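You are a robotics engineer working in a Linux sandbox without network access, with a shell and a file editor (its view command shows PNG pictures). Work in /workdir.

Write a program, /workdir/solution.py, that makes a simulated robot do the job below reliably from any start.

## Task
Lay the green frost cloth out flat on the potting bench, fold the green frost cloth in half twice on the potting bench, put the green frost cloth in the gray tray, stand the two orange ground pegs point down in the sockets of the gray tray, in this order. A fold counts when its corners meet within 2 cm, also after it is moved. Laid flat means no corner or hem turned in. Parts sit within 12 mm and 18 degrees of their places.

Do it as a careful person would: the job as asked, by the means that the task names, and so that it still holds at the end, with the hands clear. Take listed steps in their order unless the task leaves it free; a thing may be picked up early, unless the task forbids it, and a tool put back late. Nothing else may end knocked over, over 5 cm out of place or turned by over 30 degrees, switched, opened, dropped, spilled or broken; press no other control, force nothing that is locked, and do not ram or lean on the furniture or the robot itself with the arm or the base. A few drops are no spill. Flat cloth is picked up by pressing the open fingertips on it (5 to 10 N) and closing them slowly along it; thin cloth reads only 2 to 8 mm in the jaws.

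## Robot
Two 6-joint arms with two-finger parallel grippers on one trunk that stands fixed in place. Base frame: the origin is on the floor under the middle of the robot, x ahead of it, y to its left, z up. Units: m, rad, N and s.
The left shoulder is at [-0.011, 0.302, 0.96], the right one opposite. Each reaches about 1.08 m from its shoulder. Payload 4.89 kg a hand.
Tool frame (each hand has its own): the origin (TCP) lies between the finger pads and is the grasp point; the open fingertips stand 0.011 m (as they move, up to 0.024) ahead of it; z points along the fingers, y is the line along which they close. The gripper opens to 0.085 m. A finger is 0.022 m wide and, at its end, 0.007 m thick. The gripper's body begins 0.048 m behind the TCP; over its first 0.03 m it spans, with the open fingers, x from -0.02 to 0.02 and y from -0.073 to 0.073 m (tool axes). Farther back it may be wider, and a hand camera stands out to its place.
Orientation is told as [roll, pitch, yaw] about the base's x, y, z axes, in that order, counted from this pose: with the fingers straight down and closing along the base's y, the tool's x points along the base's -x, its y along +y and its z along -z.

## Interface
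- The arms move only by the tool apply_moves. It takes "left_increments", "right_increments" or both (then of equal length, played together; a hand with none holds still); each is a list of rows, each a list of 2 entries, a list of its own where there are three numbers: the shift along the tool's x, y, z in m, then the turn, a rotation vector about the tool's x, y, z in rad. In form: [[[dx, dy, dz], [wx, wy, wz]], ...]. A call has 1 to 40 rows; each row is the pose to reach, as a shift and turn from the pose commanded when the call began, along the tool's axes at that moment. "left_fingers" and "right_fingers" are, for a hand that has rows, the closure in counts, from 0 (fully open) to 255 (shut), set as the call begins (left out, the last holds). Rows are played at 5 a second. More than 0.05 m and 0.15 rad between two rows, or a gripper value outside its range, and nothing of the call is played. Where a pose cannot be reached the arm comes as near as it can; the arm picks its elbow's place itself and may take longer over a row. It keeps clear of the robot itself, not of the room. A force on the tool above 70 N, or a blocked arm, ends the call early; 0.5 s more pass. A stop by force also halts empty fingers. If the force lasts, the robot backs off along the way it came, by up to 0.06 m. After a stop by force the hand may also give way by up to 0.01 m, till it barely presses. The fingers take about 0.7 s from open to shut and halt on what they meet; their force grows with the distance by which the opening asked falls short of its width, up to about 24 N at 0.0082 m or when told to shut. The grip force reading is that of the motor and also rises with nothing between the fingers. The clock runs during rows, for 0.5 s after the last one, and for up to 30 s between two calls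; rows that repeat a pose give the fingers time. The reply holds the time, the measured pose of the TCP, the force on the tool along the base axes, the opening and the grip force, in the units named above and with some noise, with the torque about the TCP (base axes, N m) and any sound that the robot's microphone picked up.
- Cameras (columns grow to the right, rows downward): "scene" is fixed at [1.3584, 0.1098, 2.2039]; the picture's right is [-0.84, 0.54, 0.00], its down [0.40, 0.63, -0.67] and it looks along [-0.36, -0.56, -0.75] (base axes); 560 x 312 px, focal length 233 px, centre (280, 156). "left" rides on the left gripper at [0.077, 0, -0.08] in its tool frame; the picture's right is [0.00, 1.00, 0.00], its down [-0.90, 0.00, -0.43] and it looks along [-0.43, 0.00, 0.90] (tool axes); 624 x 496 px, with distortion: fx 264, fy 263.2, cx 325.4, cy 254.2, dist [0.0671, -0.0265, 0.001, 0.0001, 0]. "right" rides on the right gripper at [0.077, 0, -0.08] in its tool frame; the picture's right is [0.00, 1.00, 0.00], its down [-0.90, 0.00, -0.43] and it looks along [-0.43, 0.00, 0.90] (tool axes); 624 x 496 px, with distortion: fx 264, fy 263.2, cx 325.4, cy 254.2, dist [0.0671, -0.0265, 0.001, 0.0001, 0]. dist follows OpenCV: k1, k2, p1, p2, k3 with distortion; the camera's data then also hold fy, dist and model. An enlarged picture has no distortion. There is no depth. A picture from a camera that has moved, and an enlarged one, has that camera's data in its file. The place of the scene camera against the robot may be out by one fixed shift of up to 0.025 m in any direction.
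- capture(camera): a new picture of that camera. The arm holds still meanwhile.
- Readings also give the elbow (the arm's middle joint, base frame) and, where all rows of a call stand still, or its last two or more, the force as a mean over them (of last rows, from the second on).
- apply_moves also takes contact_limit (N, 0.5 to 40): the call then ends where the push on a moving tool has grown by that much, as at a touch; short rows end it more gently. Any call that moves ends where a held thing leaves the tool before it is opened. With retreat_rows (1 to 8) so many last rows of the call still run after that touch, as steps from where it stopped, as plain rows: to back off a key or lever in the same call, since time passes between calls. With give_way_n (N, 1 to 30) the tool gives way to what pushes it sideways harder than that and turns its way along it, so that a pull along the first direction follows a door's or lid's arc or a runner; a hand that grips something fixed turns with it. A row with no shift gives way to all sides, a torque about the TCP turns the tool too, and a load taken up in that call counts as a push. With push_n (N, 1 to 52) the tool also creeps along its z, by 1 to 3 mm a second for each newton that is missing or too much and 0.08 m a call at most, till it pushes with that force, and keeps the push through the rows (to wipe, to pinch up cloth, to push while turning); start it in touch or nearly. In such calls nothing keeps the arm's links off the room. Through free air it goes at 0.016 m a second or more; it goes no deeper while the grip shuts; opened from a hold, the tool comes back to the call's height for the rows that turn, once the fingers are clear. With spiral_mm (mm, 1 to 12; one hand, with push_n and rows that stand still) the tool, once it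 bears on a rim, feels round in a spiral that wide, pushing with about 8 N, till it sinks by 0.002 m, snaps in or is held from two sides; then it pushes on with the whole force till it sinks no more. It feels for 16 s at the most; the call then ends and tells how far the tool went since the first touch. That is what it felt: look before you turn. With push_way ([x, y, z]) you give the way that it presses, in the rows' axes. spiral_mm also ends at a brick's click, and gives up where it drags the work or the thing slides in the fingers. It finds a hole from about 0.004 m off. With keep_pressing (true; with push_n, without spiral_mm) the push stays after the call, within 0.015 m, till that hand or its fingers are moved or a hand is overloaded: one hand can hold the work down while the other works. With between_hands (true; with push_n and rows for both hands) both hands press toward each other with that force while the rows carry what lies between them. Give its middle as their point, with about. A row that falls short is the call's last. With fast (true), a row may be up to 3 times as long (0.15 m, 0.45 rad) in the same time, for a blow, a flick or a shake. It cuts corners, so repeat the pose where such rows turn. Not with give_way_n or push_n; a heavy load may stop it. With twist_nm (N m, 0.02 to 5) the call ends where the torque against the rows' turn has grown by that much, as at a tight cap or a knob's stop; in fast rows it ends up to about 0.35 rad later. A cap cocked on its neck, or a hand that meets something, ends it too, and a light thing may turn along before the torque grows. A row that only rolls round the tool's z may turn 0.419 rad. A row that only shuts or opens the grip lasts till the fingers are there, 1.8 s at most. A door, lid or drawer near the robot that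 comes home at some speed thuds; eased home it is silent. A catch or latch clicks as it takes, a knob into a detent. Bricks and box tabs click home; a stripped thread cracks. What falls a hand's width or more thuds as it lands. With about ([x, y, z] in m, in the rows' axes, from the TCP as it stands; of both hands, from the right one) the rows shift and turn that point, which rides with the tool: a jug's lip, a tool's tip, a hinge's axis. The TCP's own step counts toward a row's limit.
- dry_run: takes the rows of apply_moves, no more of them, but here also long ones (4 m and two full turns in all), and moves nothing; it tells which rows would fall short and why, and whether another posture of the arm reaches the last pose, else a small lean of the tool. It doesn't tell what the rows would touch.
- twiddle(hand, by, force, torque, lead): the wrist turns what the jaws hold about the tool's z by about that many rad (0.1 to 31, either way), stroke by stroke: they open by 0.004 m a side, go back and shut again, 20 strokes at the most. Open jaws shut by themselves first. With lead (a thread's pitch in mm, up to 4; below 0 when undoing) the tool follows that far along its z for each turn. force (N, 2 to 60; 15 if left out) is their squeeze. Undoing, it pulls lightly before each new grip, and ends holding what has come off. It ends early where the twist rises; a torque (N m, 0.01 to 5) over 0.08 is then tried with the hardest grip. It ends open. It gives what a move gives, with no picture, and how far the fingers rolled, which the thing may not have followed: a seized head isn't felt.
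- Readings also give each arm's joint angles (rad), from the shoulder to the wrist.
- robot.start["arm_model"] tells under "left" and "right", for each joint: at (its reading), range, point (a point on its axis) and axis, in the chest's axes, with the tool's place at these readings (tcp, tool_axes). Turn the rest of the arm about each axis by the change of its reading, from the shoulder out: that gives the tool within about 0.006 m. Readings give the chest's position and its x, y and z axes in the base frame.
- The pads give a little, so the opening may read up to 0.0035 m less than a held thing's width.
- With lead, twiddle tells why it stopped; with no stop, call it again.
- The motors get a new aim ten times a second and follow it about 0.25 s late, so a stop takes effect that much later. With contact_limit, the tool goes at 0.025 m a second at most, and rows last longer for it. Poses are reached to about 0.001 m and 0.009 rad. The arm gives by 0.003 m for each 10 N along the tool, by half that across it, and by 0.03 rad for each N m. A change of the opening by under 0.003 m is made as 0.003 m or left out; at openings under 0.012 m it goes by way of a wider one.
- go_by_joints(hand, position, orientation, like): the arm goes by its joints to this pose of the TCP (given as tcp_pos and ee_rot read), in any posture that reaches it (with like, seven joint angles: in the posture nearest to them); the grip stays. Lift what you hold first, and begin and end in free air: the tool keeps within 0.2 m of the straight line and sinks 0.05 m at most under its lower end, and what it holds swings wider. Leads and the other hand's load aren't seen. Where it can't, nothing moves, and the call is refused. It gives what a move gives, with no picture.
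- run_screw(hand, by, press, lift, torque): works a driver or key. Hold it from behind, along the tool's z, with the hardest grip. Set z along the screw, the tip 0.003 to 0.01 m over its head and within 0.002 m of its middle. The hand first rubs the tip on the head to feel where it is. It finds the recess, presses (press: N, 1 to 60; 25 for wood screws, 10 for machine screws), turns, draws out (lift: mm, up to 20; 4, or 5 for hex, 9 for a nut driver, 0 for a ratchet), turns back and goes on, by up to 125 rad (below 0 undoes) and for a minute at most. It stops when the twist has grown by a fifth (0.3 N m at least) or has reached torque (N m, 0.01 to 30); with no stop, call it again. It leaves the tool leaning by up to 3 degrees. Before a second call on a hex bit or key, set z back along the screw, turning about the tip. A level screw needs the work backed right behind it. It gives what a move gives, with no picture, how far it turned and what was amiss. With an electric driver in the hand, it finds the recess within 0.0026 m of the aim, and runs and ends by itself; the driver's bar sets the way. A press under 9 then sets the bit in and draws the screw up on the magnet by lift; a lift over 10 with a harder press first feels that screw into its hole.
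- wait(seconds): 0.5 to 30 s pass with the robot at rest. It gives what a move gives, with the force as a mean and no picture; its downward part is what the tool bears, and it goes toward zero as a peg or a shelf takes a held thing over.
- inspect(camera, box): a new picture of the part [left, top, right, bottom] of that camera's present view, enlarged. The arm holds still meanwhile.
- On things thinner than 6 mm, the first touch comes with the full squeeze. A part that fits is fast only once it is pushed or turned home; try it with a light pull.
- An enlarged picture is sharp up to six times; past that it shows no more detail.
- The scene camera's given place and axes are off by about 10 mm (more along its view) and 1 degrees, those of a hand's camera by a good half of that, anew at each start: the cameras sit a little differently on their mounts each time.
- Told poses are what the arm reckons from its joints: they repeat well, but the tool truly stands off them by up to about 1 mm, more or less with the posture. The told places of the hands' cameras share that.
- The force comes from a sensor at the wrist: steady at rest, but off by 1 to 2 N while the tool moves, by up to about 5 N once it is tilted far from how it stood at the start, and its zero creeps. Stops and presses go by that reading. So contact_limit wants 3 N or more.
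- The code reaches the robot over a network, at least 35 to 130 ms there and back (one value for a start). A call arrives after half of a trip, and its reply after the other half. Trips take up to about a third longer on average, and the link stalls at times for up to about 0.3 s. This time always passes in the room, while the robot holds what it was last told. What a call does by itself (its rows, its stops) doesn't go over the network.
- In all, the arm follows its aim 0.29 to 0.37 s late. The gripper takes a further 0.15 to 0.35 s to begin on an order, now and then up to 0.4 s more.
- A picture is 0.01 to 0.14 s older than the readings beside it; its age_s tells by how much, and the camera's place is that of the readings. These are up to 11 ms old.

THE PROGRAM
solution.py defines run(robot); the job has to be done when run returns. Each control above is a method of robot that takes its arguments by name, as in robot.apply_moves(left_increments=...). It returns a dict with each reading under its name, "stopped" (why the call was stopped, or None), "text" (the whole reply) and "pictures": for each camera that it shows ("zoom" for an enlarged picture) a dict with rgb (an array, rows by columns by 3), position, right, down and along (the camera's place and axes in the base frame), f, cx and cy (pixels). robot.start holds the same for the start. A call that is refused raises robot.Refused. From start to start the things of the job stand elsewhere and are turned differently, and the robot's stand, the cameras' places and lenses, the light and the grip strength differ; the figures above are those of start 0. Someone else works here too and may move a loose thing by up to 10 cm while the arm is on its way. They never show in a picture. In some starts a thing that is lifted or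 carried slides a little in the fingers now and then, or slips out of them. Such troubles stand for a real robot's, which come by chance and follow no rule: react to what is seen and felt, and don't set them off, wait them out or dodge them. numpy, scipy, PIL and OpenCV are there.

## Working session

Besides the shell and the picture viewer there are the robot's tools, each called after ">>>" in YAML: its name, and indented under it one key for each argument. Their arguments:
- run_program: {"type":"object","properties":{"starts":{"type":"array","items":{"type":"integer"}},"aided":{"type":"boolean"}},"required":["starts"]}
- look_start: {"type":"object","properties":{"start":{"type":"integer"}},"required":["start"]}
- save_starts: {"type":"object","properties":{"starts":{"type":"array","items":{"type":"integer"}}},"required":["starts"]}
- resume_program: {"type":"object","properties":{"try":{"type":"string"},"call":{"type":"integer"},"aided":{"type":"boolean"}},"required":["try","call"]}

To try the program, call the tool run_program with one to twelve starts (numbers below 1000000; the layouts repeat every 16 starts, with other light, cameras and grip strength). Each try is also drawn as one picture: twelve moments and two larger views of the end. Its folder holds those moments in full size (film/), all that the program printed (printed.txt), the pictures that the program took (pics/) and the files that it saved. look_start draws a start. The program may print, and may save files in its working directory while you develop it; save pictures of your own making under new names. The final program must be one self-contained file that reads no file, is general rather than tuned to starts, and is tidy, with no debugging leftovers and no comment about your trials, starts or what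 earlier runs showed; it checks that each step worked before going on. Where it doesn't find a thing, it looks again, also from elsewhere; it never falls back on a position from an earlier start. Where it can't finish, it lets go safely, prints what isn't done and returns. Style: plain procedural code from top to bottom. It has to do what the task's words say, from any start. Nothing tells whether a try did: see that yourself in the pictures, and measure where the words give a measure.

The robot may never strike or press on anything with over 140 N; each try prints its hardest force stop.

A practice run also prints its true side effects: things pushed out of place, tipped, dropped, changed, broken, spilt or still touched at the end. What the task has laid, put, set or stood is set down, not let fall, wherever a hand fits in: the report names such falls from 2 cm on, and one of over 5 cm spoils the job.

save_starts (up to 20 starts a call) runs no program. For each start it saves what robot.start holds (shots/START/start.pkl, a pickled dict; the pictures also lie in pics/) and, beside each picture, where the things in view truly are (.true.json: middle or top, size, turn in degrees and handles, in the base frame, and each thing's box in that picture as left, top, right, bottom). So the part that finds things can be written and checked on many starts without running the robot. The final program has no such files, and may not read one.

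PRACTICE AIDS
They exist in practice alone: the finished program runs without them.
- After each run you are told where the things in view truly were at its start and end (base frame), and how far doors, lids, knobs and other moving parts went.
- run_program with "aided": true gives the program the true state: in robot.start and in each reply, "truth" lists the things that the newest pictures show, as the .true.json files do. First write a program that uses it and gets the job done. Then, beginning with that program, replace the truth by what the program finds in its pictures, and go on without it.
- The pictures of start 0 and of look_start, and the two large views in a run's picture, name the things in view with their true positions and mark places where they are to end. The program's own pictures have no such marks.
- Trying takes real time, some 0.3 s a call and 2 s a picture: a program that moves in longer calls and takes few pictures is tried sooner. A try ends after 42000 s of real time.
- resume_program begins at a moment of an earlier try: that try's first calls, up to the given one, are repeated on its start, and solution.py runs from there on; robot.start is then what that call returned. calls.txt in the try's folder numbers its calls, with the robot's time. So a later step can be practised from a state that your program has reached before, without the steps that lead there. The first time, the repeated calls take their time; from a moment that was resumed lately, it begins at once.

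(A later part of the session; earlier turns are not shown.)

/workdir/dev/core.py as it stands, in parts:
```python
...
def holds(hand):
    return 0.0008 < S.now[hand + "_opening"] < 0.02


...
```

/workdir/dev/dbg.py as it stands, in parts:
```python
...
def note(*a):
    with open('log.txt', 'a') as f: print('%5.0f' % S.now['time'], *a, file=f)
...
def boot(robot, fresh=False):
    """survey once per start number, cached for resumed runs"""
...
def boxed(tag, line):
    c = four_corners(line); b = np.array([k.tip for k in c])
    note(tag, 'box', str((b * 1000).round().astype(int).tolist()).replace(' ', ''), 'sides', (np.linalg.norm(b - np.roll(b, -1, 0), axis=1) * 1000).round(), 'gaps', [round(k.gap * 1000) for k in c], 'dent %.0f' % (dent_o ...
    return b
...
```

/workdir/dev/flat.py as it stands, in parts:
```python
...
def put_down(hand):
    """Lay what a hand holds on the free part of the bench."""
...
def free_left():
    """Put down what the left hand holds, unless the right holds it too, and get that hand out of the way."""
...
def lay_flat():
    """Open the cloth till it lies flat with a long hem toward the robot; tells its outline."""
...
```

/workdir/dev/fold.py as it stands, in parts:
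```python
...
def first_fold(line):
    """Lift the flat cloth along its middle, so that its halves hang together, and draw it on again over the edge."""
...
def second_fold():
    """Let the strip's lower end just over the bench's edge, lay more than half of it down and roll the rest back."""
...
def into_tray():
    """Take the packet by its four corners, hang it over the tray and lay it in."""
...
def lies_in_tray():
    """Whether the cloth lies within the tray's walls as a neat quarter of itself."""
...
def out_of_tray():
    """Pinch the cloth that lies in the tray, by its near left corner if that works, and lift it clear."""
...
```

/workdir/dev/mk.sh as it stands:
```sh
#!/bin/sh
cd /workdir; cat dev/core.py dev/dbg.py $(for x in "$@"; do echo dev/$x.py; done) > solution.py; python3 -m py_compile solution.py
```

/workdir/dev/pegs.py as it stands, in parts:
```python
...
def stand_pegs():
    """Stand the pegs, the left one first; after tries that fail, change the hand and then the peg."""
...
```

```bash
cd /workdir; cat > dev/main2.py <<'EOF'


def run(robot):
    global PATIENCE
    PATIENCE = 3000
    try:
        boot(robot)
        while True:
            line = lay_flat()
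            boxed('FLAT', line)
            ok = first_fold(line) and second_fold() and into_tray()
            note('RESULT', ok)
            if ok:
                good = lies_in_tray(); note('VERDICT', good)
                if good:
                    break
                out_of_tray()
        stand_pegs(); note('PEGS')
    except (Unfinished, robot.Refused) as e:
        note('UNFINISHED', e)
        free_left()
        if holds("right"):
            put_down("right")
EOF
grep -n PATIENCE dev/core.py dev/flat.py dev/fold.py dev/pegs.py; dev/mk.sh flat fold pegs main2; python3 dev/clean.py; cat dev/flat.py
```

```text
dev/core.py:24:PATIENCE = 3600
dev/flat.py:450:    while S.now["time"] < PATIENCE:
unused: []
1648 lines; longest 142


def corners_within(view, line):
    """The outline's corners, but for those that the view's own border makes."""
    inside = cv2.erode(view.shown.astype(np.uint8), np.ones((21, 21)), borderValue=0)
    return [c for c in (corners_of(line) if line is not None else [])
            if inside[tuple(np.clip((c.place - view.corner) / view.cell, 0, len(inside) - 1).astype(int)[::-1])]]


def blunt_corner(line, inward):
    """The outline's outermost point against a direction, taken for a corner that is turned in."""
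    return SimpleNamespace(place=line[np.argmin(line @ inward)], inward=unit(inward), merit=-4.0)


def closer_look(hand, corner, yaw, tilt):
    """A corner as it shows from close above it, or None."""
    above = (*(np.array([*corner.place, 0.0]) - 0.125 * attitude(yaw, tilt)[:, 2]), yaw, tilt, 0.0)
    move(**{hand: [lift(hand, 0.12), above]}, step=SWIFT, fingers=0, settle=1)
    view = zoom(hand, corner.place, 0.07, cell=0.0005)
    line = outline_of(view, green_of(view))
    shown('close', view, line)
    if line is None or np.linalg.norm(line - corner.place, axis=1).min() > 0.03:
        return None
    alike = [c for c in corners_within(view, line) if np.linalg.norm(c.place - corner.place) < 0.035 and c.inward @ corner.inward > 0.7]
    blunt = blunt_corner(line[np.linalg.norm(line - corner.place, axis=1) < 0.035], corner.inward)
    return max(alike + [blunt], key=lambda c: c.merit)


def pick_corner(hand, corner, yaw_near=None, depth=0.016):
    """Look at a corner from close by and pinch it. A thin grip may hold the mere tip, so it is taken anew once."""
    raised = False
    for _ in range(4):
        hold = hold_at(hand, corner.place, corner.inward, depth, yaw_near)
        corner = hold and closer_look(hand, corner, hold.yaw, hold.tilt)
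        hold = corner and hold_at(hand, corner.place, corner.inward, depth, yaw_near)
        if not hold:
            note('   no stance', hand, corner and corner.place)
            return False
        opening = pinch(hand, hold)
        if opening > (0.00135 if raised else 0.00175):
            return True
        raised = opening > 0.0008
        depth = 0.015 if raised else min(depth + 0.005, 0.026)
        grip([hand], counts(0.04))
    return False


def slide(hand, start, shift, closing=RIGHTWARD, level=0.0):
    """Press the shut fingertips on something that lies about so high and draw it along; False if out of reach.

    Near its base an arm would jam on an outward stroke, so there the fingers trail.
    """
    park(other(hand))
    stance = pinch_attitude(hand, [start + shift, start], closing, level=level)
    if not stance:
        return False
    outward = start - S.shoulder[hand][:2]
    trail = np.interp(np.linalg.norm(outward), (0.48, 0.66), (0.7, 0.0)) * (unit(outward) @ unit(shift) > 0.3)
    angles = leaning(*stance, 0.0, trail * unit(outward))
    way = [lift(hand, 0.14)] + [standing(start, level + z, 0.0, *angles) for z in (0.08, 0.015)]
    move(**{hand: way}, fingers=255, settle=1)
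    zero, parts = load_on(hand), 1 + int(np.linalg.norm(shift) / 0.02) * (radius(hand) < 0.5); D.f = []
    touch(hand, standing(start, -0.004, 0.0, *angles))
    for part in range(parts):
        press(hand, zero, load_on(hand) - zero if part else 0.0)
        if not move(**{hand: [(*(S.aim[hand][:2] + shift / parts),)]}, step=0.01, limit=25):
            break
    note('   slide', start.round(3), shift.round(3), np.round(angles, 1), S.now[hand + '_force'], *D.f)
    move(**{hand: [lift(hand, 0.12)]})
    return True


def draw(start, shift):
    """Slide the cloth with the right hand, or with the left one where the right arm is cramped; True if done."""
    room = np.linalg.norm(start - S.shoulder["right"][:2])
    return room < 0.52 and slide("left", start, shift) or room > 0.42 and slide("right", start, shift)


def turn_out(corner):
    """Stroke outward with one slanting fingertip just above the cloth, which lays a turned-in or raised corner down."""
    x, y = corner.place
    if x < EDGE + 0.012 or y > -0.165 or x > 0.155 and y > -0.24:
        return
    hand = min(HANDS, key=lambda h: abs(np.linalg.norm(corner.place - S.shoulder[h][:2]) - 0.65))
    park(other(hand))
    stance = pinch_attitude(hand, [corner.place + run * corner.inward for run in (0.035, -0.035)], corner.inward)
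    if not stance:
        return
    roll = -0.45 * np.sign(along(stance[0] + np.pi / 2) @ corner.inward)

    def stroke(run, height):
        return standing(corner.place + run * corner.inward, height, 0.03, *stance, roll)

    if not all(within_reach(hand, stroke(run, 0.0)) for run in (0.04, -0.035)):
        return
    move(**{hand: [lift(hand, 0.1), stroke(0.04, 0.07), stroke(0.04, 0.012)]}, fingers=counts(0.03))
    touch(hand, stroke(0.04, -0.004))
    level = S.aim[hand][2] - stroke(0.04, 0.0)[2] + 0.002
    move(**{hand: [stroke(0.04, level), stroke(-0.033, level), stroke(-0.035, 0.03), stroke(-0.02, 0.08)]}, step=0.012)
    note('   turn out', corner.place.round(3), hand, round(level, 4))


def let_go(*hands, opening=0.06):
    grip(hands, counts(opening), rows=3)
    move(**{h: [(None, None, S.aim[h][2] + 0.1)] for h in hands})


# ------------------------------------------------- the cloth in both hands

def together(pose_of, way):
    """Both hands' ways through some stations, the right wrist giving way outward where the arms would meet."""
    def giving(pose, give):
        tips = np.array(pose[:3]) + TIP * attitude(*pose[3:])[:, 2]
        return tips_at(tips[:2], tips[2], *leaning(*pose[3:], give * unit(tips[:2] - S.shoulder["right"][:2])))

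    stations = [max(({"left": pose_of("left", *station), "right": giving(pose_of("right", *station), give)}
                     for give in (0.0, 0.2, 0.4, 0.6, 0.8)), key=lambda poses: min(clearance(poses), 0.18)) for station in way]
    return {h: [poses[h] for poses in stations] for h in HANDS}


def by_hem(left, across, span, way):
    """Ways for the hands that hold a hem from its left end on, through (distance ahead, height, the cloth's slope)."""
    ahead = np.array([-across[1], across[0]])

    def pose_of(hand, run, height, slope):
        side, square, flat = -1 if hand == "left" else 1, round(np.cos(S.turn[hand])), np.cos(slope) ** 2
        spot = left + run * ahead + (span / 2 + side * (span / 2 - 0.01 * flat)) * across
        yaw = heading(across) + S.turn[hand] + side * abs(square) * np.arctan(np.cos(slope))
        tilt = -side * square * np.arcsin(np.sin(slope) / np.sqrt(2))
        roll = -0.35 * np.cos(yaw) if hand == "left" and not square else 0.0
        swing = side * across * APART[hand] * flat * (span < 0.2)
        if hand == "left" and S.slant:
            swing = -S.slant * flat * unit(across + np.sign(np.cos(slope)) * ahead)
        return tips_at(spot, height, *leaning(yaw, tilt, roll, swing))

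    return together(pose_of, way)


def carry(span, way, side=SIDE, **options):
    """Lead the held hem, square to the bench and with its left end on a line, through (x, height, the cloth's slope)."""
    return move(**by_hem(np.array([0.0, side - 0.02 * (span < 0.378)]), RIGHTWARD, span, way), **options)


def both_hold():
    return all(holds(h) for h in HANDS)


def hang(slope, longest):
    """Lift the cloth in both hands, turn it square to the bench and draw it taut; tells the hands' distance or None."""
    left, right = (tips_of(h)[:2] for h in HANDS)
    span, top = np.linalg.norm(right - left) - 0.03, [(-0.17, LONG + 0.02, PLUMB)]
    height = max(0.07, min(tips_of(h)[2] for h in HANDS))
    move(**by_hem(left, unit(right - left), span, [(0.0, height, (3 * slope + PLUMB) / 4)]), step=0.04)
    if both_hold() and carry(span, top):
        carry(longest, top, step=0.003 if slope else 0.0012, limit=3)
        span = np.linalg.norm(tips_of("left") - tips_of("right")) - 0.003
        note('span %.3f' % span, [(S.now[h + '_opening'], near(h), round(np.degrees(S.aim[h][3]))) for h in HANDS], S.now['right_force']); scene('hang', 0.25, 0.42)
        return span if both_hold() else None
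    return None


def lay_away(span):
    """Lay the cloth that hangs by a long hem on the bench, away from the robot, touching down at a shallow angle."""
    start, end, low = EDGE + 0.01, min(0.05, farthest("left", SIDE - 0.02, 0.01, 0.5)), 0.09
    runs = np.linspace(0, end - start, 9)
    falls = np.interp(runs, (0, 0.05, 0.12, 0.205, 0.305), (0.008, 0.026, 0.053, 0.118, 0.224))
    heights = np.maximum(low, SHORT - falls)
    bends = np.minimum(2.4 * runs, np.interp(heights, (0.07, 0.15, 0.26), (1.0, 0.6, 0.33)))
    if carry(span, [(start, SHORT + 0.02, PLUMB)], settle=4):
        carry(span, [*zip(start + runs, heights, PLUMB + bends), (end, low, 2.95)], step=0.025, settle=1)


# ------------------------------------------------------------- laying flat

def usable(corner):
    x, y = corner.place
    return EDGE + 0.012 < x < 0.22 and -0.76 < y < -0.165 and hold_at("right", corner.place, corner.inward, 0.04)


def comb(span):
    """Let the cloth down before the bench and draw it over the edge, which strokes its lower hem straight."""
    end = min(FAR - 0.02, farthest("left", SIDE, 0.03, 0.65))
    carry(span, [(EDGE - 0.045, SHORT + 0.03, PLUMB)], settle=4)
    carry(span, [(EDGE - 0.045, min(0.3, end - EDGE - 0.05), PLUMB), (end - 0.08, 0.08, 2.5), (end, 0.022, 2.95)], step=0.025, settle=1)


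def trailing_tips():
    """The corners of the cloth that trails from the left hand, first those that may end a long hem from there."""
    line, held = overview(), tips_of("left")[:2]
    tips = [c for c in corners_of(line) if c.inward[0] < -0.3 and c.merit > -4]
    farthest_out = blunt_corner(line, [-1.0, 0.0])
    tips += [farthest_out] * all(np.linalg.norm(c.place - farthest_out.place) > 0.03 for c in tips)
    tips = [c for c in tips if c.place[0] > EDGE + 0.07 and usable(c)]
    note('tips', [(c.place.round(3), round(np.linalg.norm(c.place - held), 3), round(c.merit, 1)) for c in tips])
    return sorted(tips, key=lambda c: 14 * abs(np.linalg.norm(c.place - held) - 0.4) - np.clip(c.merit, -3.0, -0.7))[:2]


def next_corner(span):
    """Lay the cloth down toward the robot and move the right hand on to one of the corners that trail."""
    start = min(farthest("left", SIDE - 0.02, 0.29, 1.6), farthest("right", SIDE, 0.0, 0.2) + 0.045, 0.01)
    carry(span, [(start, 0.315, PLUMB)], settle=4)
    carry(span, [(start - 0.045, 0.255, 1.45), (start - 0.15, 0.2, 1.15), (-0.235, 0.05, 0.6)], step=0.025)
    if not both_hold():
        return False
    let_go("right")
    move(left=[(-0.27, -0.185)])
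    S.turn = {"left": max(S.turn["left"] - np.pi, -1.25), "right": 0.0}
    tips = trailing_tips() if holds("left") else []
    for tip in tips:
        if pick_corner("right", tip, -1.0):
            if S.now["right_opening"] < 0.0025 or tip is tips[-1]:
                return True
            let_go("right")
    return False


def long_side(span):
    """Draw the cloth that hangs by a short hem over the edge, and move the right hand on to the left trailing corner."""
    side = SIDE - 0.06
    end = min(0.06, farthest("left", side - 0.02, 0.3, 1.0))
    height = np.interp(end, (-0.06, 0.06), (0.36, 0.26))
    carry(span, [(EDGE - 0.045, LONG + 0.03, PLUMB)], side, settle=4)
    carry(span, [(EDGE - 0.045, 0.27, PLUMB), (end - 0.06, 0.2, 2.2), (end, height, 2.0), (end, height - 0.07, 1.8)], side, step=0.025)
    if not both_hold():
        return False
    let_go("right")
    move(left=[(None, side + 0.05, height - 0.08)])
    corner = end_of(overview(), [1.0, -1.0])
    note('side', corner.place.round(3), round(corner.merit, 1))
    if not (holds("left") and usable(corner) and pick_corner("right", corner, -2.0)):
        return False
    move(right=[(None, None, 0.06), (-0.19, -0.48, height - 0.08, -1.5, 0.0, 0.0)])
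    S.turn = {"left": min(S.turn["left"] + np.pi, 1.9), "right": 0.0}
    return True


def spread(slope, longest):
    """With two corners in the hands, go on to a long hem; True if the cloth was laid out by one."""
    span, fresh, least = hang(slope, longest), slope != PLUMB, 0.378
    for count in range(3):
        if span and (span > LONG or count == 0 and not fresh):
            span, fresh = next_corner(span) and hang(np.pi, 0.58), False
        elif span and 0.28 < span < least:
            span, fresh, least = long_side(span) and hang(1.0, 0.58), False, 0.355
    if not span or not least < span < LONG:
        return False
    if fresh and span > 0.39:
        comb(span)
    else:
        lay_away(span)
    scene('away', 0.05, 0.36)
    if not both_hold():
        return False
    let_go(*HANDS, opening=0.07)
    return True


def watch_edge():
    """The outline and corners of what lies on the bench by its front edge, as the left hand sees them."""
    view = zoom("left", (-0.16, -0.28), 0.16)
    line = outline_of(view, green_of(view) * (view.x > EDGE + 0.003))
    shown('tail', view)
    return line, [] if line is None else corners_within(view, line) + [blunt_corner(line, DRAG)]


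def take_tail():
    """Draw the cloth that hangs from the right hand over the bench's edge, and take its last corner in the left."""
    crossing, aside = np.array([EDGE, -0.235]), along(-0.9)
    for height in (0.38, 0.27):
        park("left")
        move(right=[(*lift("right", 0.32), None, 0, 0), (-0.2, -0.3, 0.62, 0.9), (*(crossing - 0.05 * DRAG),)], settle=4)
        move(right=[(None, None, height), (*(crossing + (height - 0.04) * DRAG), 0.24)], step=0.03)
        if not holds("right"):
            return False
        move(left=[eye_pose("left", (-0.25, -0.1, 0.3), 0.0, 0.0)], step=SWIFT, fingers=0, settle=1)
        for _ in range(6):
            line = watch_edge()[0]
            if line is None or line[:, 0].min() > EDGE + 0.025:
                break
            pull = 0.022 if line[:, 0].min() > EDGE + 0.006 else 0.045
            move(right=[(*(S.aim["right"][:3] + pull * np.array([*DRAG, 0.3])),)], step=0.02, settle=1)
        reach, height = min(np.linalg.norm(S.aim["right"][:2] - crossing), 0.46), S.aim["right"][2] - 0.05
        for more in (0.0, 0.06):
            move(right=[(*(crossing + (reach + more) * aside), height, 0.65)])
            tail = min(watch_edge()[1], key=lambda c: c.place @ DRAG - 0.012 * max(c.merit, -3), default=None)
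            note('tail', tail and (tail.place.round(3), round(tail.merit, 1)), near('right'))
            if not holds("right"):
                return False
            if tail and tail.place[0] > EDGE + 0.012 and -0.41 < tail.place[1] < -0.165:
                if pick_corner("left", tail, 0.8):
                    return True
                break
    move(right=[(None, None, 0.06)])
    let_go("right")
    return False


def make_room(corner):
    """Lean the right hand about its fingertips if its arm would bar the left one from a corner."""
    if clearance({"left": (*corner.place, 0.12, 0.8, 0.3, 0.0)}) < 0.21:
        move(right=[tips_at(tips_of("right")[:2], 0.02, S.aim["right"][3], -0.55)])


def take_hem(hem):
    """Take the near hem's left and right corner in the two hands, or else nothing."""
    left, right = hem
    way = heading(right.place - left.place)
    if not pick_corner("right", right, way + np.pi / 4):
        return False
    make_room(left)
    if not pick_corner("left", left, 0.8):
        let_go("right")
        return False
    S.turn = {"left": np.pi * round((S.aim["left"][3] - way + np.pi / 4) / np.pi), "right": 0.0}
    return True


def box_of(line):
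    """The outline's near left, far left, far right and near right corners."""
    return np.array([line[np.argmax(line @ way)] for way in ([-1, 1], [1, 1], [1, -1], [-1, -1])])


def area_of(line):
    return cross(line, np.roll(line, -1, 0)).sum() / 2


def four_corners(line):
    """Where the outline's four sides would meet, in the order of its box, and how far the cloth keeps from there."""
    corners = []
    for outward in ([-1, 1], [1, 1], [1, -1], [-1, -1]):
        onward = np.roll(line, -np.argmax(line @ outward), 0)
        (p, a), (q, b) = ((side[35:65].mean(0), unit((side[65:95] - side[35:65]).mean(0))) for side in (onward, onward[::-1]))
        tip = p + a * cross(q - p, b) / cross(a, b) if abs(a @ b) < 0.3 else onward[0] + 0.03 * unit(outward)
        gaps = np.linalg.norm(line - tip, axis=1)
        corners.append(SimpleNamespace(tip=tip, gap=gaps.min(), place=line[gaps.argmin()], inward=-unit(outward)))
    return corners


def tidy_up(line, done):
    """If the cloth lies open by a long hem, turn out a corner, draw it on from the edge or stretch a side; True if so."""
    box, corners, share = box_of(line), four_corners(line), area_of(line) / SHORT / LONG
    far, lags = box[1:3], FAR - box[1:3, 0]
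    if not (LONG - 0.06 < far[0, 1] - far[1, 1] < LONG + 0.02 and area_of(line) > -0.85 * area_of(box)):
        return False
    overhangs = line[:, 0].min() < EDGE + 0.014
    ears = [c for c in corners if c.gap > 0.011 and not times_in(done["ears"], c.place) and usable(c)]
    lack, end, start = max((length - np.linalg.norm(corners[a].tip - corners[b].tip), a, b)
                           for a, b, length in ((3, 0, LONG), (2, 1, LONG), (1, 0, SHORT), (2, 3, SHORT)))
    if ears and (overhangs or share > 0.92) and len(done["ears"]) < 5:
        done["ears"].append(ears[0].place)
        turn_out(ears[0])
    elif overhangs and lags.max() > 0.004 and len(done["pulls"]) < 8:
        side = lags.argmax()
        spot = line[np.argmin(np.linalg.norm(line - far[side] - 0.18 * (far[1 - side] - far[side]), axis=1))] - [0.03, 0.0]
        run = min(lags[side], np.ptp(lags) + 0.05, 0.09)
        aside = np.clip(SIDE + 0.005 - LONG / 2 - far[:, 1].mean(), -0.02, 0.02) + (-0.1 if side else 0.1) * run
        done["pulls"].append(spot)
        draw(spot, np.array([run, aside]))
    elif not overhangs and lags.min() > -0.04 and share > 0.88 and 0.012 < lack < 0.07 and len(done["stretches"]) < 2:
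        done["stretches"].append(corners[end].place)
        draw(corners[end].place + 0.04 * corners[end].inward, lack * unit(corners[end].tip - corners[start].tip))
    else:
        return False
    return True


def end_of(line, inward):
    """The outline's outermost corner against a direction, be it a sound one or not."""
    blunt = blunt_corner(line, inward)
    alike = [c for c in corners_of(line) if np.linalg.norm(c.place - blunt.place) < 0.025 and c.inward @ blunt.inward > 0.8]
    return max([blunt] + alike, key=lambda c: c.merit)


def near_hem(line):
    """The two ends of the outline's near side; None if they make no hem."""
    ends = [end_of(line, [1.0, -1.0]), end_of(line, [1.0, 1.0])]
    hem = ends[1].place - ends[0].place
    return ends if 0.27 < -hem[1] < LONG + 0.02 and abs(hem[0]) < 0.15 else None


def draw_off_board(line, corner):
    """If the near left corner lies on the board, draw it to the right by the hem beside it; True if so."""
    spot = line[np.argmin(np.linalg.norm(line - [corner.place[0], -0.225], axis=1))] + [0.028, 0.0]
    return corner.place[1] > -0.168 and spot[0] > EDGE and draw(spot, (corner.place[1] + 0.2) * RIGHTWARD)


def dent_of(line):
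    """How far the outline strays from four straight sides."""
    box = np.array([c.tip for c in four_corners(line)])
    return np.abs([cross(line - a, unit(b - a)) for a, b in zip(box, np.roll(box, 1, 0))]).min(0).max()


def lies_flat(line):
    box = box_of(line)
    return (area_of(line) > 0.965 * SHORT * LONG and max(c.gap for c in four_corners(line)) <= 0.011 and dent_of(line) < 0.016
            and np.linalg.norm(box[0] - box[3]) > LONG - 0.03 and box[0, 1] > -0.3 and line[:, 0].min() > S.brink + 0.005)


def lies_folded(line):
    return area_of(line) < 0.58 * SHORT * LONG and len(line) > 600 and dent_of(line) < 0.02 and max(c.gap for c in four_corners(line)) < 0.025


def take_any(line, tried):
    """Take the likeliest corner in the right hand, or else any part of the cloth's edge; of folds, the top layer."""
    corner = max(filter(usable, corners_of(line)), key=lambda c: c.merit - 3 * times_in(tried, c.place), default=None)
    sound = corner and times_in(tried, corner.place) < 2
    if not sound:
        sides = np.roll(line, -8, 0) - np.roll(line, 8, 0)
        edge = [SimpleNamespace(place=p, inward=along(heading(side) + np.pi / 2)) for p, side in zip(line[::20], sides[::20])]
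        edge.sort(key=lambda e: times_in(tried, e.place) - np.linalg.norm(e.place - line.mean(0)))
        corner = next(filter(usable, edge), None)
    if corner is None:
        out_of_tray()
        return
    tried.append(corner.place)
    if sound and not lies_folded(line):
        pick_corner("right", corner)
        return
    hold = hold_at("right", corner.place + 0.02 * corner.inward * bool(sound), corner.inward, 0.035)
    if hold:
        pinch("right", hold, roll=0.0)


def times_in(tried, place):
    return sum(np.linalg.norm(place - earlier) < 0.015 for earlier in tried)


def put_down(hand):
    """Lay what a hand holds on the free part of the bench."""
    park(other(hand))
    y = next((y for y in (-0.33, -0.28) if clearance({hand: (-0.17, y, 0.56, 0, 0, 0)}) > 0.19), -0.24)
    move(**{hand: [(*lift(hand, 0.3), None, 0, 0), (-0.17, y, 0.56, 0.0)]}, settle=2)
    move(**{hand: [(None, None, 0.25), (min(0.0, farthest(hand, y, 0.0, 0.5)), y, 0.05)]}, step=0.035)
    let_go(hand)


def free_left():
    """Put down what the left hand holds, unless the right holds it too, and get that hand out of the way."""
    S.slant = 0.0
    if both_hold():
        let_go("left")
    elif holds("left"):
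        put_down("left")
    park("left")


def lay_flat():
    """Open the cloth till it lies flat with a long hem toward the robot; tells its outline."""
    tried, done, laid, passes = [], defaultdict(list), False, 0
    while S.now["time"] < PATIENCE:
        free_left()
        if not holds("right"):
            line = overview()
            note('area %.2f' % (area_of(line) / SHORT / LONG), *(['gaps', [round(c.gap * 1000) for c in four_corners(line)], 'dent %.0f' % (dent_of(line) * 1000), 'T', D.truth and D.truth['lies_open']] if area_of(line) > 0.8 * SHORT * LONG else []))
            if lies_flat(line):
                return line
            if tidy_up(line, done):
                continue
            share = area_of(line) / SHORT / LONG
            hem = near_hem(line) if (share > 0.3 if laid else share > 0.55 and not lies_folded(line)) else None
            passes += 1
            if hem and passes < 6 and draw_off_board(line, hem[0]):
                continue
            done = defaultdict(list)
            if hem and passes < 6 and all(map(usable, hem)):
                laid = not take_hem(hem) or spread(0.0, LONG + 0.02)
                continue
            take_any(line, tried)
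        laid, passes = False, 0
        if holds("right") and take_tail():
            S.turn = {h: np.pi / 2 for h in HANDS}
            laid = spread(PLUMB, 0.6)
    raise Unfinished("the cloth does not lie flat")
```

```bash
cd /workdir; cat dev/fold.py
```

```text
# ----------------------------------------------------------------- folding

INSET = 0.015
LETTING_OVER = ((-0.04, 0.0), (0.0, 0.0), (0.05, 0.0035), (0.09, 0.015), (0.15, 0.056), (0.2, 0.11), (0.255, 0.175))
TURNING_BACK = ((0.245, 0.16, 1.45), (0.19, 0.15, 1.1), (0.1, 0.15, 0.8))


def lead(left, across, span, way, **options):
    """Lead the held hem along a way that is counted from a place for its left end."""
    return move(**by_hem(left, across, span, way), **options)


def held_hem():
    """The left fingertips' place, and the direction and length of the line from there to the right ones."""
    left, right = (tips_of(h)[:2] for h in HANDS)
    return left, unit(right - left), np.linalg.norm(right - left)


def side_edge(spot):
    """Where the left side of the cloth that lies about a spot runs, seen by the hand with the better view."""
    found = []
    for hand in HANDS:
        lens = lens_now(hand)
        column, row = project(lens, S.fix[hand], np.array([*spot, 0.0]))
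        if 30 < column < 594 and 30 < row < (460 if abs(column - lens["cx"]) > 110 else FINGERS_ROW - 15):
            view = zoom(hand, spot + 0.02 * RIGHTWARD, 0.085, cell=0.0006, lowest=496)
            line = outline_of(view, green_of(view) * (np.abs(view.x - spot[0]) < 0.012))
            eye = camera(lens, S.fix[hand])[0]
            shown('low', view)
            if line is not None:
                found.append((abs(eye[1] - spot[1]) / eye[2], line[:, 1].max()))
                note('   by', hand, round(column), round(row), eye.round(3), found[-1][1].round(4))
    return min(found)[1] if found else spot[1]


def scooping(spot, height, opening, way, slant):
    """The pose of a hand, slanting along a way, that has the end of its lower finger over a spot, at a height."""
    angles = leaning(heading(way) + np.pi / 2, 0.0, 0.0, -slant * way)
    axes = attitude(*angles)
    return (*(np.array([*spot, height]) - ahead_at(opening) * axes[:, 2] + opening / 2 * np.sign(axes[2, 1]) * axes[:, 1]), *angles)


def scooping_line():
    """How far left by the bench's edge the left arm can still take a corner from below."""
    for y in np.arange(SIDE - 0.01, -0.3, -0.005):
        if within_reach("left", scooping(np.array([S.brink - 0.036, y + 0.01]), 0.0, 0.07, along(-np.pi / 4), 0.65)):
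            break
    return y


def scoop(hand, corner, inset):
    """Take a left corner that overhangs the bench's edge by its faces, with one finger from below; tells the opening.

    Where the arm has room, that finger sweeps along under the hem first, which raises a drooping tip.
    The fingers close in steps and the hand follows each, so that the lower finger stays where it is.
    """
    above = (*corner.place, 0.125, 0.0, 0.0, 0.0)
    move(**{hand: [lift(hand, 0.12), above]}, step=SWIFT, fingers=0, settle=1)
    view = zoom(hand, corner.place, 0.07, cell=0.0005); shown('close', view)
    line = outline_of(view, green_of(view) * (view.x < S.brink + 0.012))
    if line is None:
        return 0.0
    y = line[:, 1].max() - inset
    S.beyond = S.brink - 0.008 - line[line[:, 1] > y - 0.01, 0].min()
    if S.beyond < 0.002:
        note('   no overhang', S.beyond); pairs('   before')
        return 0.0

    def under(skew, back, aside, height, opening=0.07):
        way = along(skew - np.pi / 4)
        return scooping(np.array([S.brink - 0.003 + 0.011 * way[1], y - aside]) - back * way, height, opening, way, slant)

    for sweep, skew, slant in product((1.0, 0.0), (0.0, 0.2, -0.2, -0.4), (SLANT, 0.8, 0.7, 0.6)):
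        first, aside = (0.5, 0.025) if sweep else (skew, 0.0)
        legs = [[under(first, 0.035, aside, 0.05), under(first, 0.035, aside, -0.002)],
                [under(first, 0.025, aside, -0.028), under(first, 0.0, aside, -0.036)],
                [under(first, 0.0, aside, -0.01), under(first, 0.0, 0.4 * aside, -0.01)],
                [under(skew, 0.0, 0.0, -0.008), under(skew, 0.0, 0.0, 0.004)]]
        if all(within_reach(hand, pose) for leg in legs for pose in leg) and can_go(hand, *np.concatenate(legs)):
            break
    note('   scoop', hand, np.round([S.brink - 0.011, y], 3), 'beyond %.3f' % S.beyond, slant, skew, sweep); pairs('   before')
    move(**{hand: legs[0]}, fingers=counts(0.07))
    for leg in legs[1:]:
        move(**{hand: leg}, step=0.012, limit=5)
    for opening in (0.057, 0.043, 0.029, 0.015):
        grip([hand], counts(opening), rows=1)
        move(**{hand: [under(skew, 0.0, 0.0, 0.004, opening)]})
    grip([hand], 255)
    move(**{hand: [under(skew, 0.0, 0.0, 0.019, 0.0)]}, settle=1)
    peek(hand); note('   scooped', S.now[hand + '_opening'], inhand(hand))
    return S.now[hand + "_opening"]


def release(hand, opening):
    """Open a hand a little and draw it back along its fingers, which leaves a corner where it is."""
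    move(**{hand: [(None, None, S.aim[hand][2] + 0.01)]}, fingers=counts(opening), settle=3)
    move(**{hand: [(*(S.aim[hand][:3] - 0.08 * tool(hand)[1][:, 2]),)]}, step=0.018)


def take_stack(hand, corner, inset, *enough):
    """Scoop up corners that lie on each other. They are all in the jaws if these read enough, as given for each try."""
    for least in enough:
        opening = scoop(hand, corner, inset)
        if opening >= least:
            return True
        release(hand, 0.045)
        if opening < 0.0008:
            break
    return False


def tent_at(hand, spot, ahead):
    """How a hand may pinch up a ridge across a direction, with its fingertips' lowest edge on a spot; None if it cannot."""
    yaw_near = heading(ahead) + (np.pi / 2 if hand == "left" else -np.pi / 2)
    hold = hold_at(hand, spot, ahead, 0.0, yaw_near)
    hold = hold and hold_at(hand, spot + np.clip(0.04 * hold.tilt, -0.009, 0.009) * along(hold.yaw), ahead, 0.0, yaw_near)
    return hold if hold and abs(along(hold.yaw) @ ahead) < 0.31 else None


def take_middle(hand, middle, inward, ahead):
    """Pinch up a hem's middle, farther inward with each try."""
    grips = (tent_at(hand, middle + inset * inward, ahead) for inset in (0.012, 0.017, 0.022))
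    return any(hold and pinch(hand, hold, 0.0) > 0.0014 for hold in grips)


def take_middles():
    """Pinch up the middles of the two short hems, drawing the cloth nearer first if the left arm falls short."""
    for _ in range(7):
        park("left")
        near_left, far_left, far_right, near_right = (c.tip for c in four_corners(overview()))
        ahead = unit(far_left + far_right - near_left - near_right)
        across = np.array([ahead[1], -ahead[0]])
        left = far_left + SHORT / 2 * unit(near_left - far_left)
        right = far_right + SHORT / 2 * unit(near_right - far_right)
        nearer = next((run for run in np.arange(0, 0.3, 0.01) if tent_at("left", left + 0.012 * across - [run, 0.0], ahead)), 0.3)
        if nearer == 0:
            return take_middle("right", right, -across, ahead) and take_middle("left", left, across, ahead)
        for share in (0.3, 0.22, 0.14):
            start = np.maximum(near_left + share * (near_right - near_left) + [0.025, 0.0], [S.brink + 0.065, -1.0])
            if slide("left", start, np.array([max(-nearer - 0.018, S.brink + 0.015 - start[0]), 0.0])):
                break
    return False


def by_ridge(left, across, way, stances):
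    """Ways for the hands that hold a ridge from its left end on, through (distance ahead, height, the wrists' lean)."""
    ahead = np.array([-across[1], across[0]])

    def pose_of(hand, run, height, lean):
        offset, turn, tilt = stances[hand]
        swing = lean * ahead * (0.4 if hand == "left" else 1.0)
        return tips_at(left + run * ahead + offset * across, height, *leaning(heading(across) + turn, tilt, 0.0, swing))

    return together(pose_of, way)


def first_fold(line):
    """Lift the flat cloth along its middle, so that its halves hang together, and draw it on again over the edge."""
    for corner in four_corners(line)[1:]:
        turn_out(corner)
    if not take_middles():
        let_go(*HANDS)
        return False
    left, across, span = held_hem()
    span = max(span, LONG - 0.03)
    stances = {h: (span * (h == "right"), np.pi * round((S.aim[h][3] - heading(across)) / np.pi), S.aim[h][4]) for h in HANDS}
    move(**by_ridge(left, across, [(0.0, 0.08, 0.0), (0.0, 0.2, 0.0)], stances), step=0.03)
    left = np.array([S.brink - 0.023, min(scooping_line(), SIDE - 0.02) - 0.012])
    move(**by_ridge(left, RIGHTWARD, [(-0.007, 0.2, 0.0)], stances), step=0.035, settle=4); scene('hang', 0.1, 0.33)
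    move(**by_ridge(left, RIGHTWARD, [(-0.007, 0.13, 0.0)], stances), step=0.03)
    move(**by_ridge(left, along(0.05 - np.pi / 2), [(0.04, 0.11, 0.2), (0.11, 0.06, 0.5), (0.166, 0.02, 0.7)], stances),
         step=0.02, settle=1)
    held = both_hold()
    release("right", 0.03)
    release("left", 0.03)
    free_left()
    return held


def folded_to(length):
    """The corners of the cloth if it lies half its breadth by so long, else None."""
    line = overview()
    corners = four_corners(line); boxed('FOLD', line)
    return corners if abs(area_of(line) / (length * SHORT / 2) - 1) < 0.09 and dent_of(line) < 0.025 else None


def pick_fold(corner):
    """Pinch the strip's closed corner across the fold, which takes both layers equally far from the hem."""
    for depth, roll in ((0.012, 0.04), (0.016, 0.025), (0.018, 0.06)):
        hold = hold_at("right", corner.place, corner.inward, 0.018, -0.8)
        corner = hold and closer_look("right", corner, hold.yaw, hold.tilt)
        if not corner:
            return False
        lengthwise, crosswise = (along(heading(corner.inward) + turn) for turn in (np.pi / 4, -np.pi / 4))
        hold = hold_at("right", corner.place + 0.014 * lengthwise, crosswise, depth, -1.5)
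        if hold and pinch("right", hold, roll) > 0.0017:
            return True
        grip(["right"], counts(0.04))
    return False


def take_end(loose, closed):
    """Hang the strip by the two corners of its left end; tells the hands' distance, or None."""
    park("right")
    if not take_stack("left", loose, INSET, 0.0022, 0.0022) or not pick_fold(closed):
        return None
    S.turn, S.slant = {h: 0.0 for h in HANDS}, SLANT
    left, _, span = held_hem()
    span -= 0.002
    lead(left + [0.03, 0.0], along(-0.6), span, [(0.0, 0.15, 2.2)], step=0.04)
    lead(np.array([-0.2, SIDE - 0.05]), RIGHTWARD, span, [(0.0, LONG + 0.03, PLUMB)])
    scene('hang', 0.25, 0.42); note('span %.3f' % span, [(S.now[h + '_opening'], inhand(h)) for h in HANDS])
    return span if both_hold() else None


def second_fold():
    """Let the strip's lower end just over the bench's edge, lay more than half of it down and roll the rest back."""
    corners = folded_to(LONG)
    span = corners and take_end(*corners[:2])
    if not span:
        return False
    left, drop = np.array([S.brink, min(scooping_line(), SIDE - 0.06)]), LONG - INSET - 0.016
    lead(left, RIGHTWARD, span, [(-0.04, LONG + 0.02, PLUMB)], settle=5)
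    lead(left, RIGHTWARD, span, [(run, drop - fall, PLUMB) for run, fall in LETTING_OVER], step=0.02)
    lead(left, RIGHTWARD, span, TURNING_BACK, step=0.025, settle=1)
    if not both_hold():
        return False
    plumb = left[1] + 0.013
    side = side_edge(np.array([S.brink + 0.018, plumb]))
    skew = np.clip((plumb - side) / LONG, -0.12, 0.12)
    left, across = np.array([S.brink - 0.023, side - S.beyond + 0.004]), along(2 * skew - np.pi / 2)
    pairs('look %.3f' % (plumb - side))
    lead(left, across, span + 0.008, [(0.06, 0.09, 0.4), (INSET + 0.02, 0.03, 0.2), (INSET + 0.001, 0.014, 0.2)],
         step=0.02, settle=1)
    scene2('rel', [*(left + 0.09 * RIGHTWARD), 0.0], 0.2); note('   in', inhand('left'), '|', inhand('right'))
    held = both_hold()
    release("right", 0.045)
    release("left", 0.025)
    free_left()
    return held


def into_tray():
    """Take the packet by its four corners, hang it over the tray and lay it in."""
    corners = folded_to(LONG / 2); spread_of('F2')
    if not corners:
        return False
    corner, _, opposite, _ = corners
    size, corner.inward = np.hypot(SHORT, LONG) / 2, unit(opposite.tip - corner.tip)
    park("right")
    tray = S.tray = find_tray()
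    way = along(tray.yaw - np.arctan2(SHORT, LONG))
    far = tray.middle + size / 2 * way - [0.008, 0.006]
    hand = min(HANDS, key=lambda h: cdist([corner.place, far], [S.shoulder[h][:2]]).max())
    park(other(hand))
    if not take_stack(hand, corner, 0.02, 0.0038, 0.004):
        return False
    yaw, drop = heading(corner.inward) + np.pi / 2, size - 0.022
    move(**{hand: [tips_at(corner.place + run * corner.inward, height, yaw, 0.0) for run, height in ((0.06, 0.09), (0.14, 0.2), (0.13, 0.37))]
            + [tips_at(far + 0.025 * way, 0.37, heading(way) + np.pi / 2, 0.0)]}, step=0.035, settle=4)
    scene2('hung', [*far, 0.2], 0.25); spread_of('hung'); note('   in', S.now[hand + '_opening'], inhand(hand))
    slope = ((-0.025, drop + 0.01, 0.0), (0.02, drop - 0.01, 0.0), (0.08, drop - 0.045, 0.1), (0.17, drop - 0.13, 0.3),
             (drop - 0.045, 0.08, 0.45), (drop - 0.018, 0.04, 0.45))
    move(**{hand: [tips_at(far - run * way, height, *leaning(heading(way) + np.pi / 2, 0.0, 0.0, -slant * way))
                   for run, height, slant in slope]}, step=0.02, settle=1)
    release(hand, 0.03)
    return True


def seen_in_tray():
    """The outline of the cloth in or on the tray; None if it does not show there."""
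    hand = min(HANDS, key=lambda h: np.linalg.norm(S.shoulder[h][:2]))
    park(other(hand))
    look_over(hand, (S.tray.middle[0] - 0.03, S.tray.middle[1], 0.4), -0.15, 0.15)
    view = zoom(hand, S.tray.middle, 0.17, 0.025, 0.0006)
    line = outline_of(view, green_of(view))
    shown('tray', view); spread_of('tray'); line is not None and len(line) > 100 and boxed('TRAY', line)
    return line if line is not None and len(line) > 100 else None


def lies_in_tray():
    """Whether the cloth lies within the tray's walls as a neat quarter of itself."""
    line = seen_in_tray()
    if line is None:
        return False
    inside = np.abs((line - S.tray.middle) @ np.array([along(S.tray.yaw), along(S.tray.yaw + np.pi / 2)]).T) < (0.15, 0.13)
    return (inside.all() and abs(area_of(line) / (SHORT * LONG / 4) - 1) < 0.07
            and max(c.gap for c in four_corners(line)) < 0.014 and dent_of(line) < 0.014)


def out_of_tray():
    """Pinch the cloth that lies in the tray, by its near left corner if that works, and lift it clear."""
    line = seen_in_tray()
    if line is None:
        raise Unfinished("the cloth lies out of reach")
    corner = box_of(line)[0]
    inward = unit(line.mean(0) - corner)
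    for depth in (0.04, 0.07, 0.1):
        spot = S.tray.middle + np.clip(corner + depth * inward - S.tray.middle, (-0.09, -0.07), (0.09, 0.07))
        for hand in HANDS[::-1]:
            park(other(hand))
            hold = hold_at(hand, spot, inward, 0.0, level=0.02)
            if hold and abs(hold.tilt) < 0.25 and pinch(hand, hold, 0.0, 0.05) > 0.0014:
                move(**{hand: [(None, None, 0.2), (-0.12, -0.05, 0.56, None, 0.0, 0.0)]})
                return
```

```bash
cd /workdir; cat dev/pegs.py
```

```text
# -------------------------------------------------------------------- pegs

PEG = 0.096


def neck_of(peg):
    return peg.place - (PEG / 2 - 0.037) * peg.way


def peg_grip(hand, peg, height, slant=0.6, skew=0.0):
    """The pose that takes a lying peg just under its head, the fingers slanting toward its point."""
    bearing = bearing_to(hand, peg.place)
    yaw = bearing + np.clip(wrap(heading(-peg.way) + skew - bearing), -2.7, 2.7)
    return standing(neck_of(peg), height, 0.014, yaw, -slant, 0.0)


def draw_clear(hand, peg, tray):
    """If a peg lies too near the tray for the fingers, draw it away; True if so."""
    turn = np.array([along(tray.yaw), along(tray.yaw + np.pi / 2)])
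    neck = turn @ (neck_of(peg) - tray.middle)
    away = neck - np.clip(neck, (-0.143, -0.122), (0.143, 0.122))
    lack = (0.07 if away[0] < 0 else 0.045) - np.linalg.norm(away)
    if lack < 0 or not away.any():
        return False
    way = unit(away) @ turn
    slide(hand, neck_of(peg), (lack + 0.014) * way, along(heading(way) + np.pi / 2), 0.035)
    return True


def misses_pegs(pose, filled):
    """Whether a hand and its camera can come down to a pose without meeting the pegs that stand in these sockets."""
    body = [(x, y, z) for x in (-0.025, 0.025) for y in np.linspace(-0.055, 0.055, 5) for z in (-0.048, -0.08, -0.11)]
    points = pose[:3] + np.array(body + [(x, y, -0.08) for x in (0.06, 0.1) for y in (-0.025, 0.025)]) @ attitude(*pose[3:]).T
    return all(np.linalg.norm(points[points[:, 2] < 0.125, :2] - socket, axis=1).min(initial=1) > 0.028 for socket in filled)


def peg_stance(hand, peg, filled):
    """The slant and skew at which a hand can take a peg to stand it; None if there are none."""
    for skew in (0.0, 0.2, -0.2):
        for slant in (0.6, 0.5, 0.75):
            low = peg_grip(hand, peg, 0.01, slant, skew)
            if within_reach(hand, low) and misses_pegs(low, filled) and abs(wrap(low[3] - heading(-peg.way))) < 0.25:
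                return slant, skew
    return None


def clasp(hand, pose_at):
    """Come down astride a lying peg, grip it and lift it; True if it is held."""
    move(**{hand: [lift(hand, 0.15), pose_at(0.11)]}, fingers=counts(0.036))
    touch(hand, pose_at(-0.01))
    level = tool(hand)[0][2] - pose_at(0.0)[2]
    rise(hand, [0.0025, 0.0025])
    if level < 0.021:
        grip([hand], 255)
    note('peg grip', hand, np.round(pose_at(0.0), 3), 'level %.4f' % level, S.now[hand + "_opening"])
    held = 0.008 < S.now[hand + "_opening"] < 0.018
    rise(hand, [0.0] * 3 * (not held) + [0.01, 0.04, 0.08], **{hand + "_fingers": 255 if held else counts(0.036)})
    return holds(hand)


def lay_peg(hand, pose_at):
    """Set the held peg down on its side."""
    move(**{hand: [lift(hand, 0.18), pose_at(0.15), pose_at(0.08)]})
    touch(hand, pose_at(-0.005))
    let_go(hand, opening=0.04)


def shift_peg(hand, peg):
    """Lay a peg that cannot be taken at a slant on the free part of the bench, turned so that it can."""
    stance = pinch_attitude(hand, [peg.place], along(heading(peg.way) + np.pi / 2), level=0.01)
    if not stance:
        return
    yaw, tilt = stance
    point = np.pi * (along(yaw) @ peg.way < 0)
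    for place in np.array([(-0.19, -0.23), (-0.12, -0.3)]):
        for turned in sorted(bearing_to(hand, place) + np.arange(-6, 7) * 0.4, key=lambda angle: abs(angle - yaw)):
            moved = SimpleNamespace(place=place, way=along(turned + point))
            if within_reach(hand, standing(place, 0.0, 0.014, turned, tilt, 0.0)) and peg_stance(hand, moved, []) == (0.6, 0.0):
                if clasp(hand, lambda height: standing(peg.place - 0.005 * peg.way, height, 0.014, yaw, tilt, 0.0)):
                    lay_peg(hand, lambda height: standing(place, height, 0.014, turned, tilt, 0.0))
                return


def stand_peg(hand, peg, tray, empty):
    """Look at a peg from close by and stand it in the first empty socket, or else bring it within better reach."""
    poses = [eye_pose(hand, (*peg.place, 0.24), yaw, -0.25) for yaw in (peg_grip(hand, peg, 0.0)[3], bearing_to(hand, peg.place))]
    move(**{hand: [lift(hand, 0.15), max(poses, key=lambda pose: within_reach(hand, pose))]}, fingers=counts(0.036), settle=1)
    view = zoom(hand, peg.place, 0.08, 0.025, 0.0006)
    shown('peg', view)
    peg = min(pegs_in(view), key=lambda p: np.linalg.norm(p.place - peg.place), default=peg)
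    if draw_clear(hand, peg, tray):
        return
    stance = peg_stance(hand, peg, [socket for socket in tray.sockets if cdist([socket], empty).min() > 0.01])
    note('peg', hand, peg.place.round(3), peg.way.round(2), stance)

    def pose_at(height):
        return peg_grip(hand, peg, height, *stance)

    if not stance or not can_go(hand, pose_at(0.09), pose_at(0.01)):
        shift_peg(hand, peg)
    elif clasp(hand, pose_at) and not seat_peg(hand, stance[0], empty[0]) and holds(hand):
        lay_peg(hand, pose_at)


def peg_point(slant):
    """Where the point of a peg that is held at a slant is, in the tool's axes."""
    return np.array([-0.007, 0, 0.021]) + 0.068 * np.array([np.cos(slant), 0, np.sin(slant)])


def peg_upright(socket, height, yaw, slant):
    """The pose that has the held peg upright, its point at a height over a socket."""
    return (*(np.array([*socket, height]) - attitude(yaw, np.pi / 2 - slant) @ peg_point(slant)), yaw, np.pi / 2 - slant, 0.0)


def slant_seen(hand, slant):
    """The held peg's slant as the hand's camera shows it, which differs if it has slid round in the fingers."""
    place, axes = tool(hand)
    slants = np.arange(slant - 0.4, 1.7, 0.01)
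    points = place + np.array([[peg_point(s) + [0, y, 0] for y in np.linspace(-0.003, 0.003, 7)] for s in slants]) @ axes.T
    picture = snap(hand); keep('hand', picture['rgb'])
    rgb = cv2.remap(np.ascontiguousarray(picture["rgb"]), project(picture, S.fix[hand], points).astype(np.float32), None, cv2.INTER_LINEAR)
    orange = orange_of(SimpleNamespace(rgb=rgb, shown=1)).max(1)
    seen = slants[np.argmax(orange > max(0.45, (orange[:5].mean() + orange.max()) / 2))]
    note('slant', slant, seen)
    return seen - np.clip(seen - slant, -0.06, 0.06)


def seat_peg(hand, slant, socket):
    """Bring the held peg upright over a socket, lower it till it rests there and let it go; True if it went in."""
    yaws = np.arange(-3, 17) / 10
    spans = np.array([arm_span(hand, np.array(p[:3]), attitude(*p[3:]))[0] for p in (peg_upright(socket, 0.0, y, slant) for y in yaws)])
    yaw = yaws[np.argmin(np.abs(yaws) + 100 * np.maximum(0, np.abs(spans - 0.53) - 0.24))]
    move(**{hand: [lift(hand, 0.2), peg_upright(socket, RIM + 0.08, yaw, slant)]})
    for _ in range(3):
        move(**{hand: [peg_upright(socket, RIM + 0.03, yaw, slant)]}, settle=1)
        if not holds(hand):
            break
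        slant = slant_seen(hand, slant)
        rings = [(merit - 3 * np.linalg.norm(place - socket), *place)
                 for place, merit in rings_in(zoom(hand, socket, 0.06, RIM, 0.0006)) if merit > 0.75]
        note('ring', yaw, rings and (np.array(max(rings)[1:]) - socket).round(4))
        socket = np.array(max(rings)[1:]) if rings else socket
        move(**{hand: [peg_upright(socket, RIM + 0.02, yaw, slant)]})
        touch(hand, peg_upright(socket, 0.0, yaw, slant))
        place, axes = tool(hand)
        note('seated', (place + axes @ peg_point(slant)).round(4), S.now[hand + "_opening"])
        if (place + axes @ peg_point(slant))[2] < RIM - 0.025:
            grip([hand], counts(0.045))
            move(**{hand: [(*(place - 0.05 * axes[:, 2]),), (None, None, 0.22, None, 0.3)]})
            return True
    return False


def look_at_kit(sockets, wide):
    """The sockets that are still empty, and the pegs that lie about."""
    park("right")
    middle = np.mean(sockets, axis=0)
    eye, half = ((middle[0] - 0.07, middle[1] - 0.1, 0.55), 0.45) if wide else ((middle[0] - 0.1, middle[1], 0.36), 0.24)
    move(left=[lift("left", 0.2), eye_pose("left", eye, 0.0, -0.1)], fingers=0, settle=1)
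    picture = enlarged("left", middle, half, 0.025)
    heads = [orange_of(top_view(picture, S.fix["left"], socket, 0.016, 0.1, 0.001)) for socket in sockets]
    view = top_view(picture, S.fix["left"], middle, half, 0.025, 0.001); shown('kit', view)
    note('heads', [(head > 0.5).mean().round(2) for head in heads])
    return [socket for socket, head in zip(sockets, heads) if (head > 0.5).mean() < 0.12], pegs_in(view)


def hands_for(peg):
    """The hands that may take a peg, the one that does so with more ease first."""
    def hardship(hand):
        poses = [peg_grip(hand, peg, height) for height in (0.0, 0.15)]
        return (max(arm_span(hand, np.array(pose[:3]), attitude(*pose[3:]))[0] for pose in poses) - 0.77
                + any(clearance({hand: pose, other(hand): parked(other(hand))}) < 0.2 for pose in poses))

    hands = sorted(HANDS, key=lambda hand: max(hardship(hand), 0))
    return hands[:1 + (hardship(hands[1]) < 0.06)]


def stand_pegs():
    """Stand the pegs, the left one first; after tries that fail, change the hand and then the peg."""
    park("right")
    tray, pegs, tries = find_tray(), True, defaultdict(int)
    for _ in range(16):
        empty, pegs = look_at_kit(tray.sockets, wide=not pegs)
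        if not empty:
            return
        if pegs:
            count = tries[len(empty)]
            tries[len(empty)] += 1
            peg = sorted(pegs, key=lambda p: -p.place[1])[count // 4 % len(pegs)]
            hand = (hands_for(peg) * 2)[count // 2 % 2]
            park(other(hand))
            stand_peg(hand, peg, tray, empty)
    raise Unfinished("the pegs do not both stand in the sockets")
```

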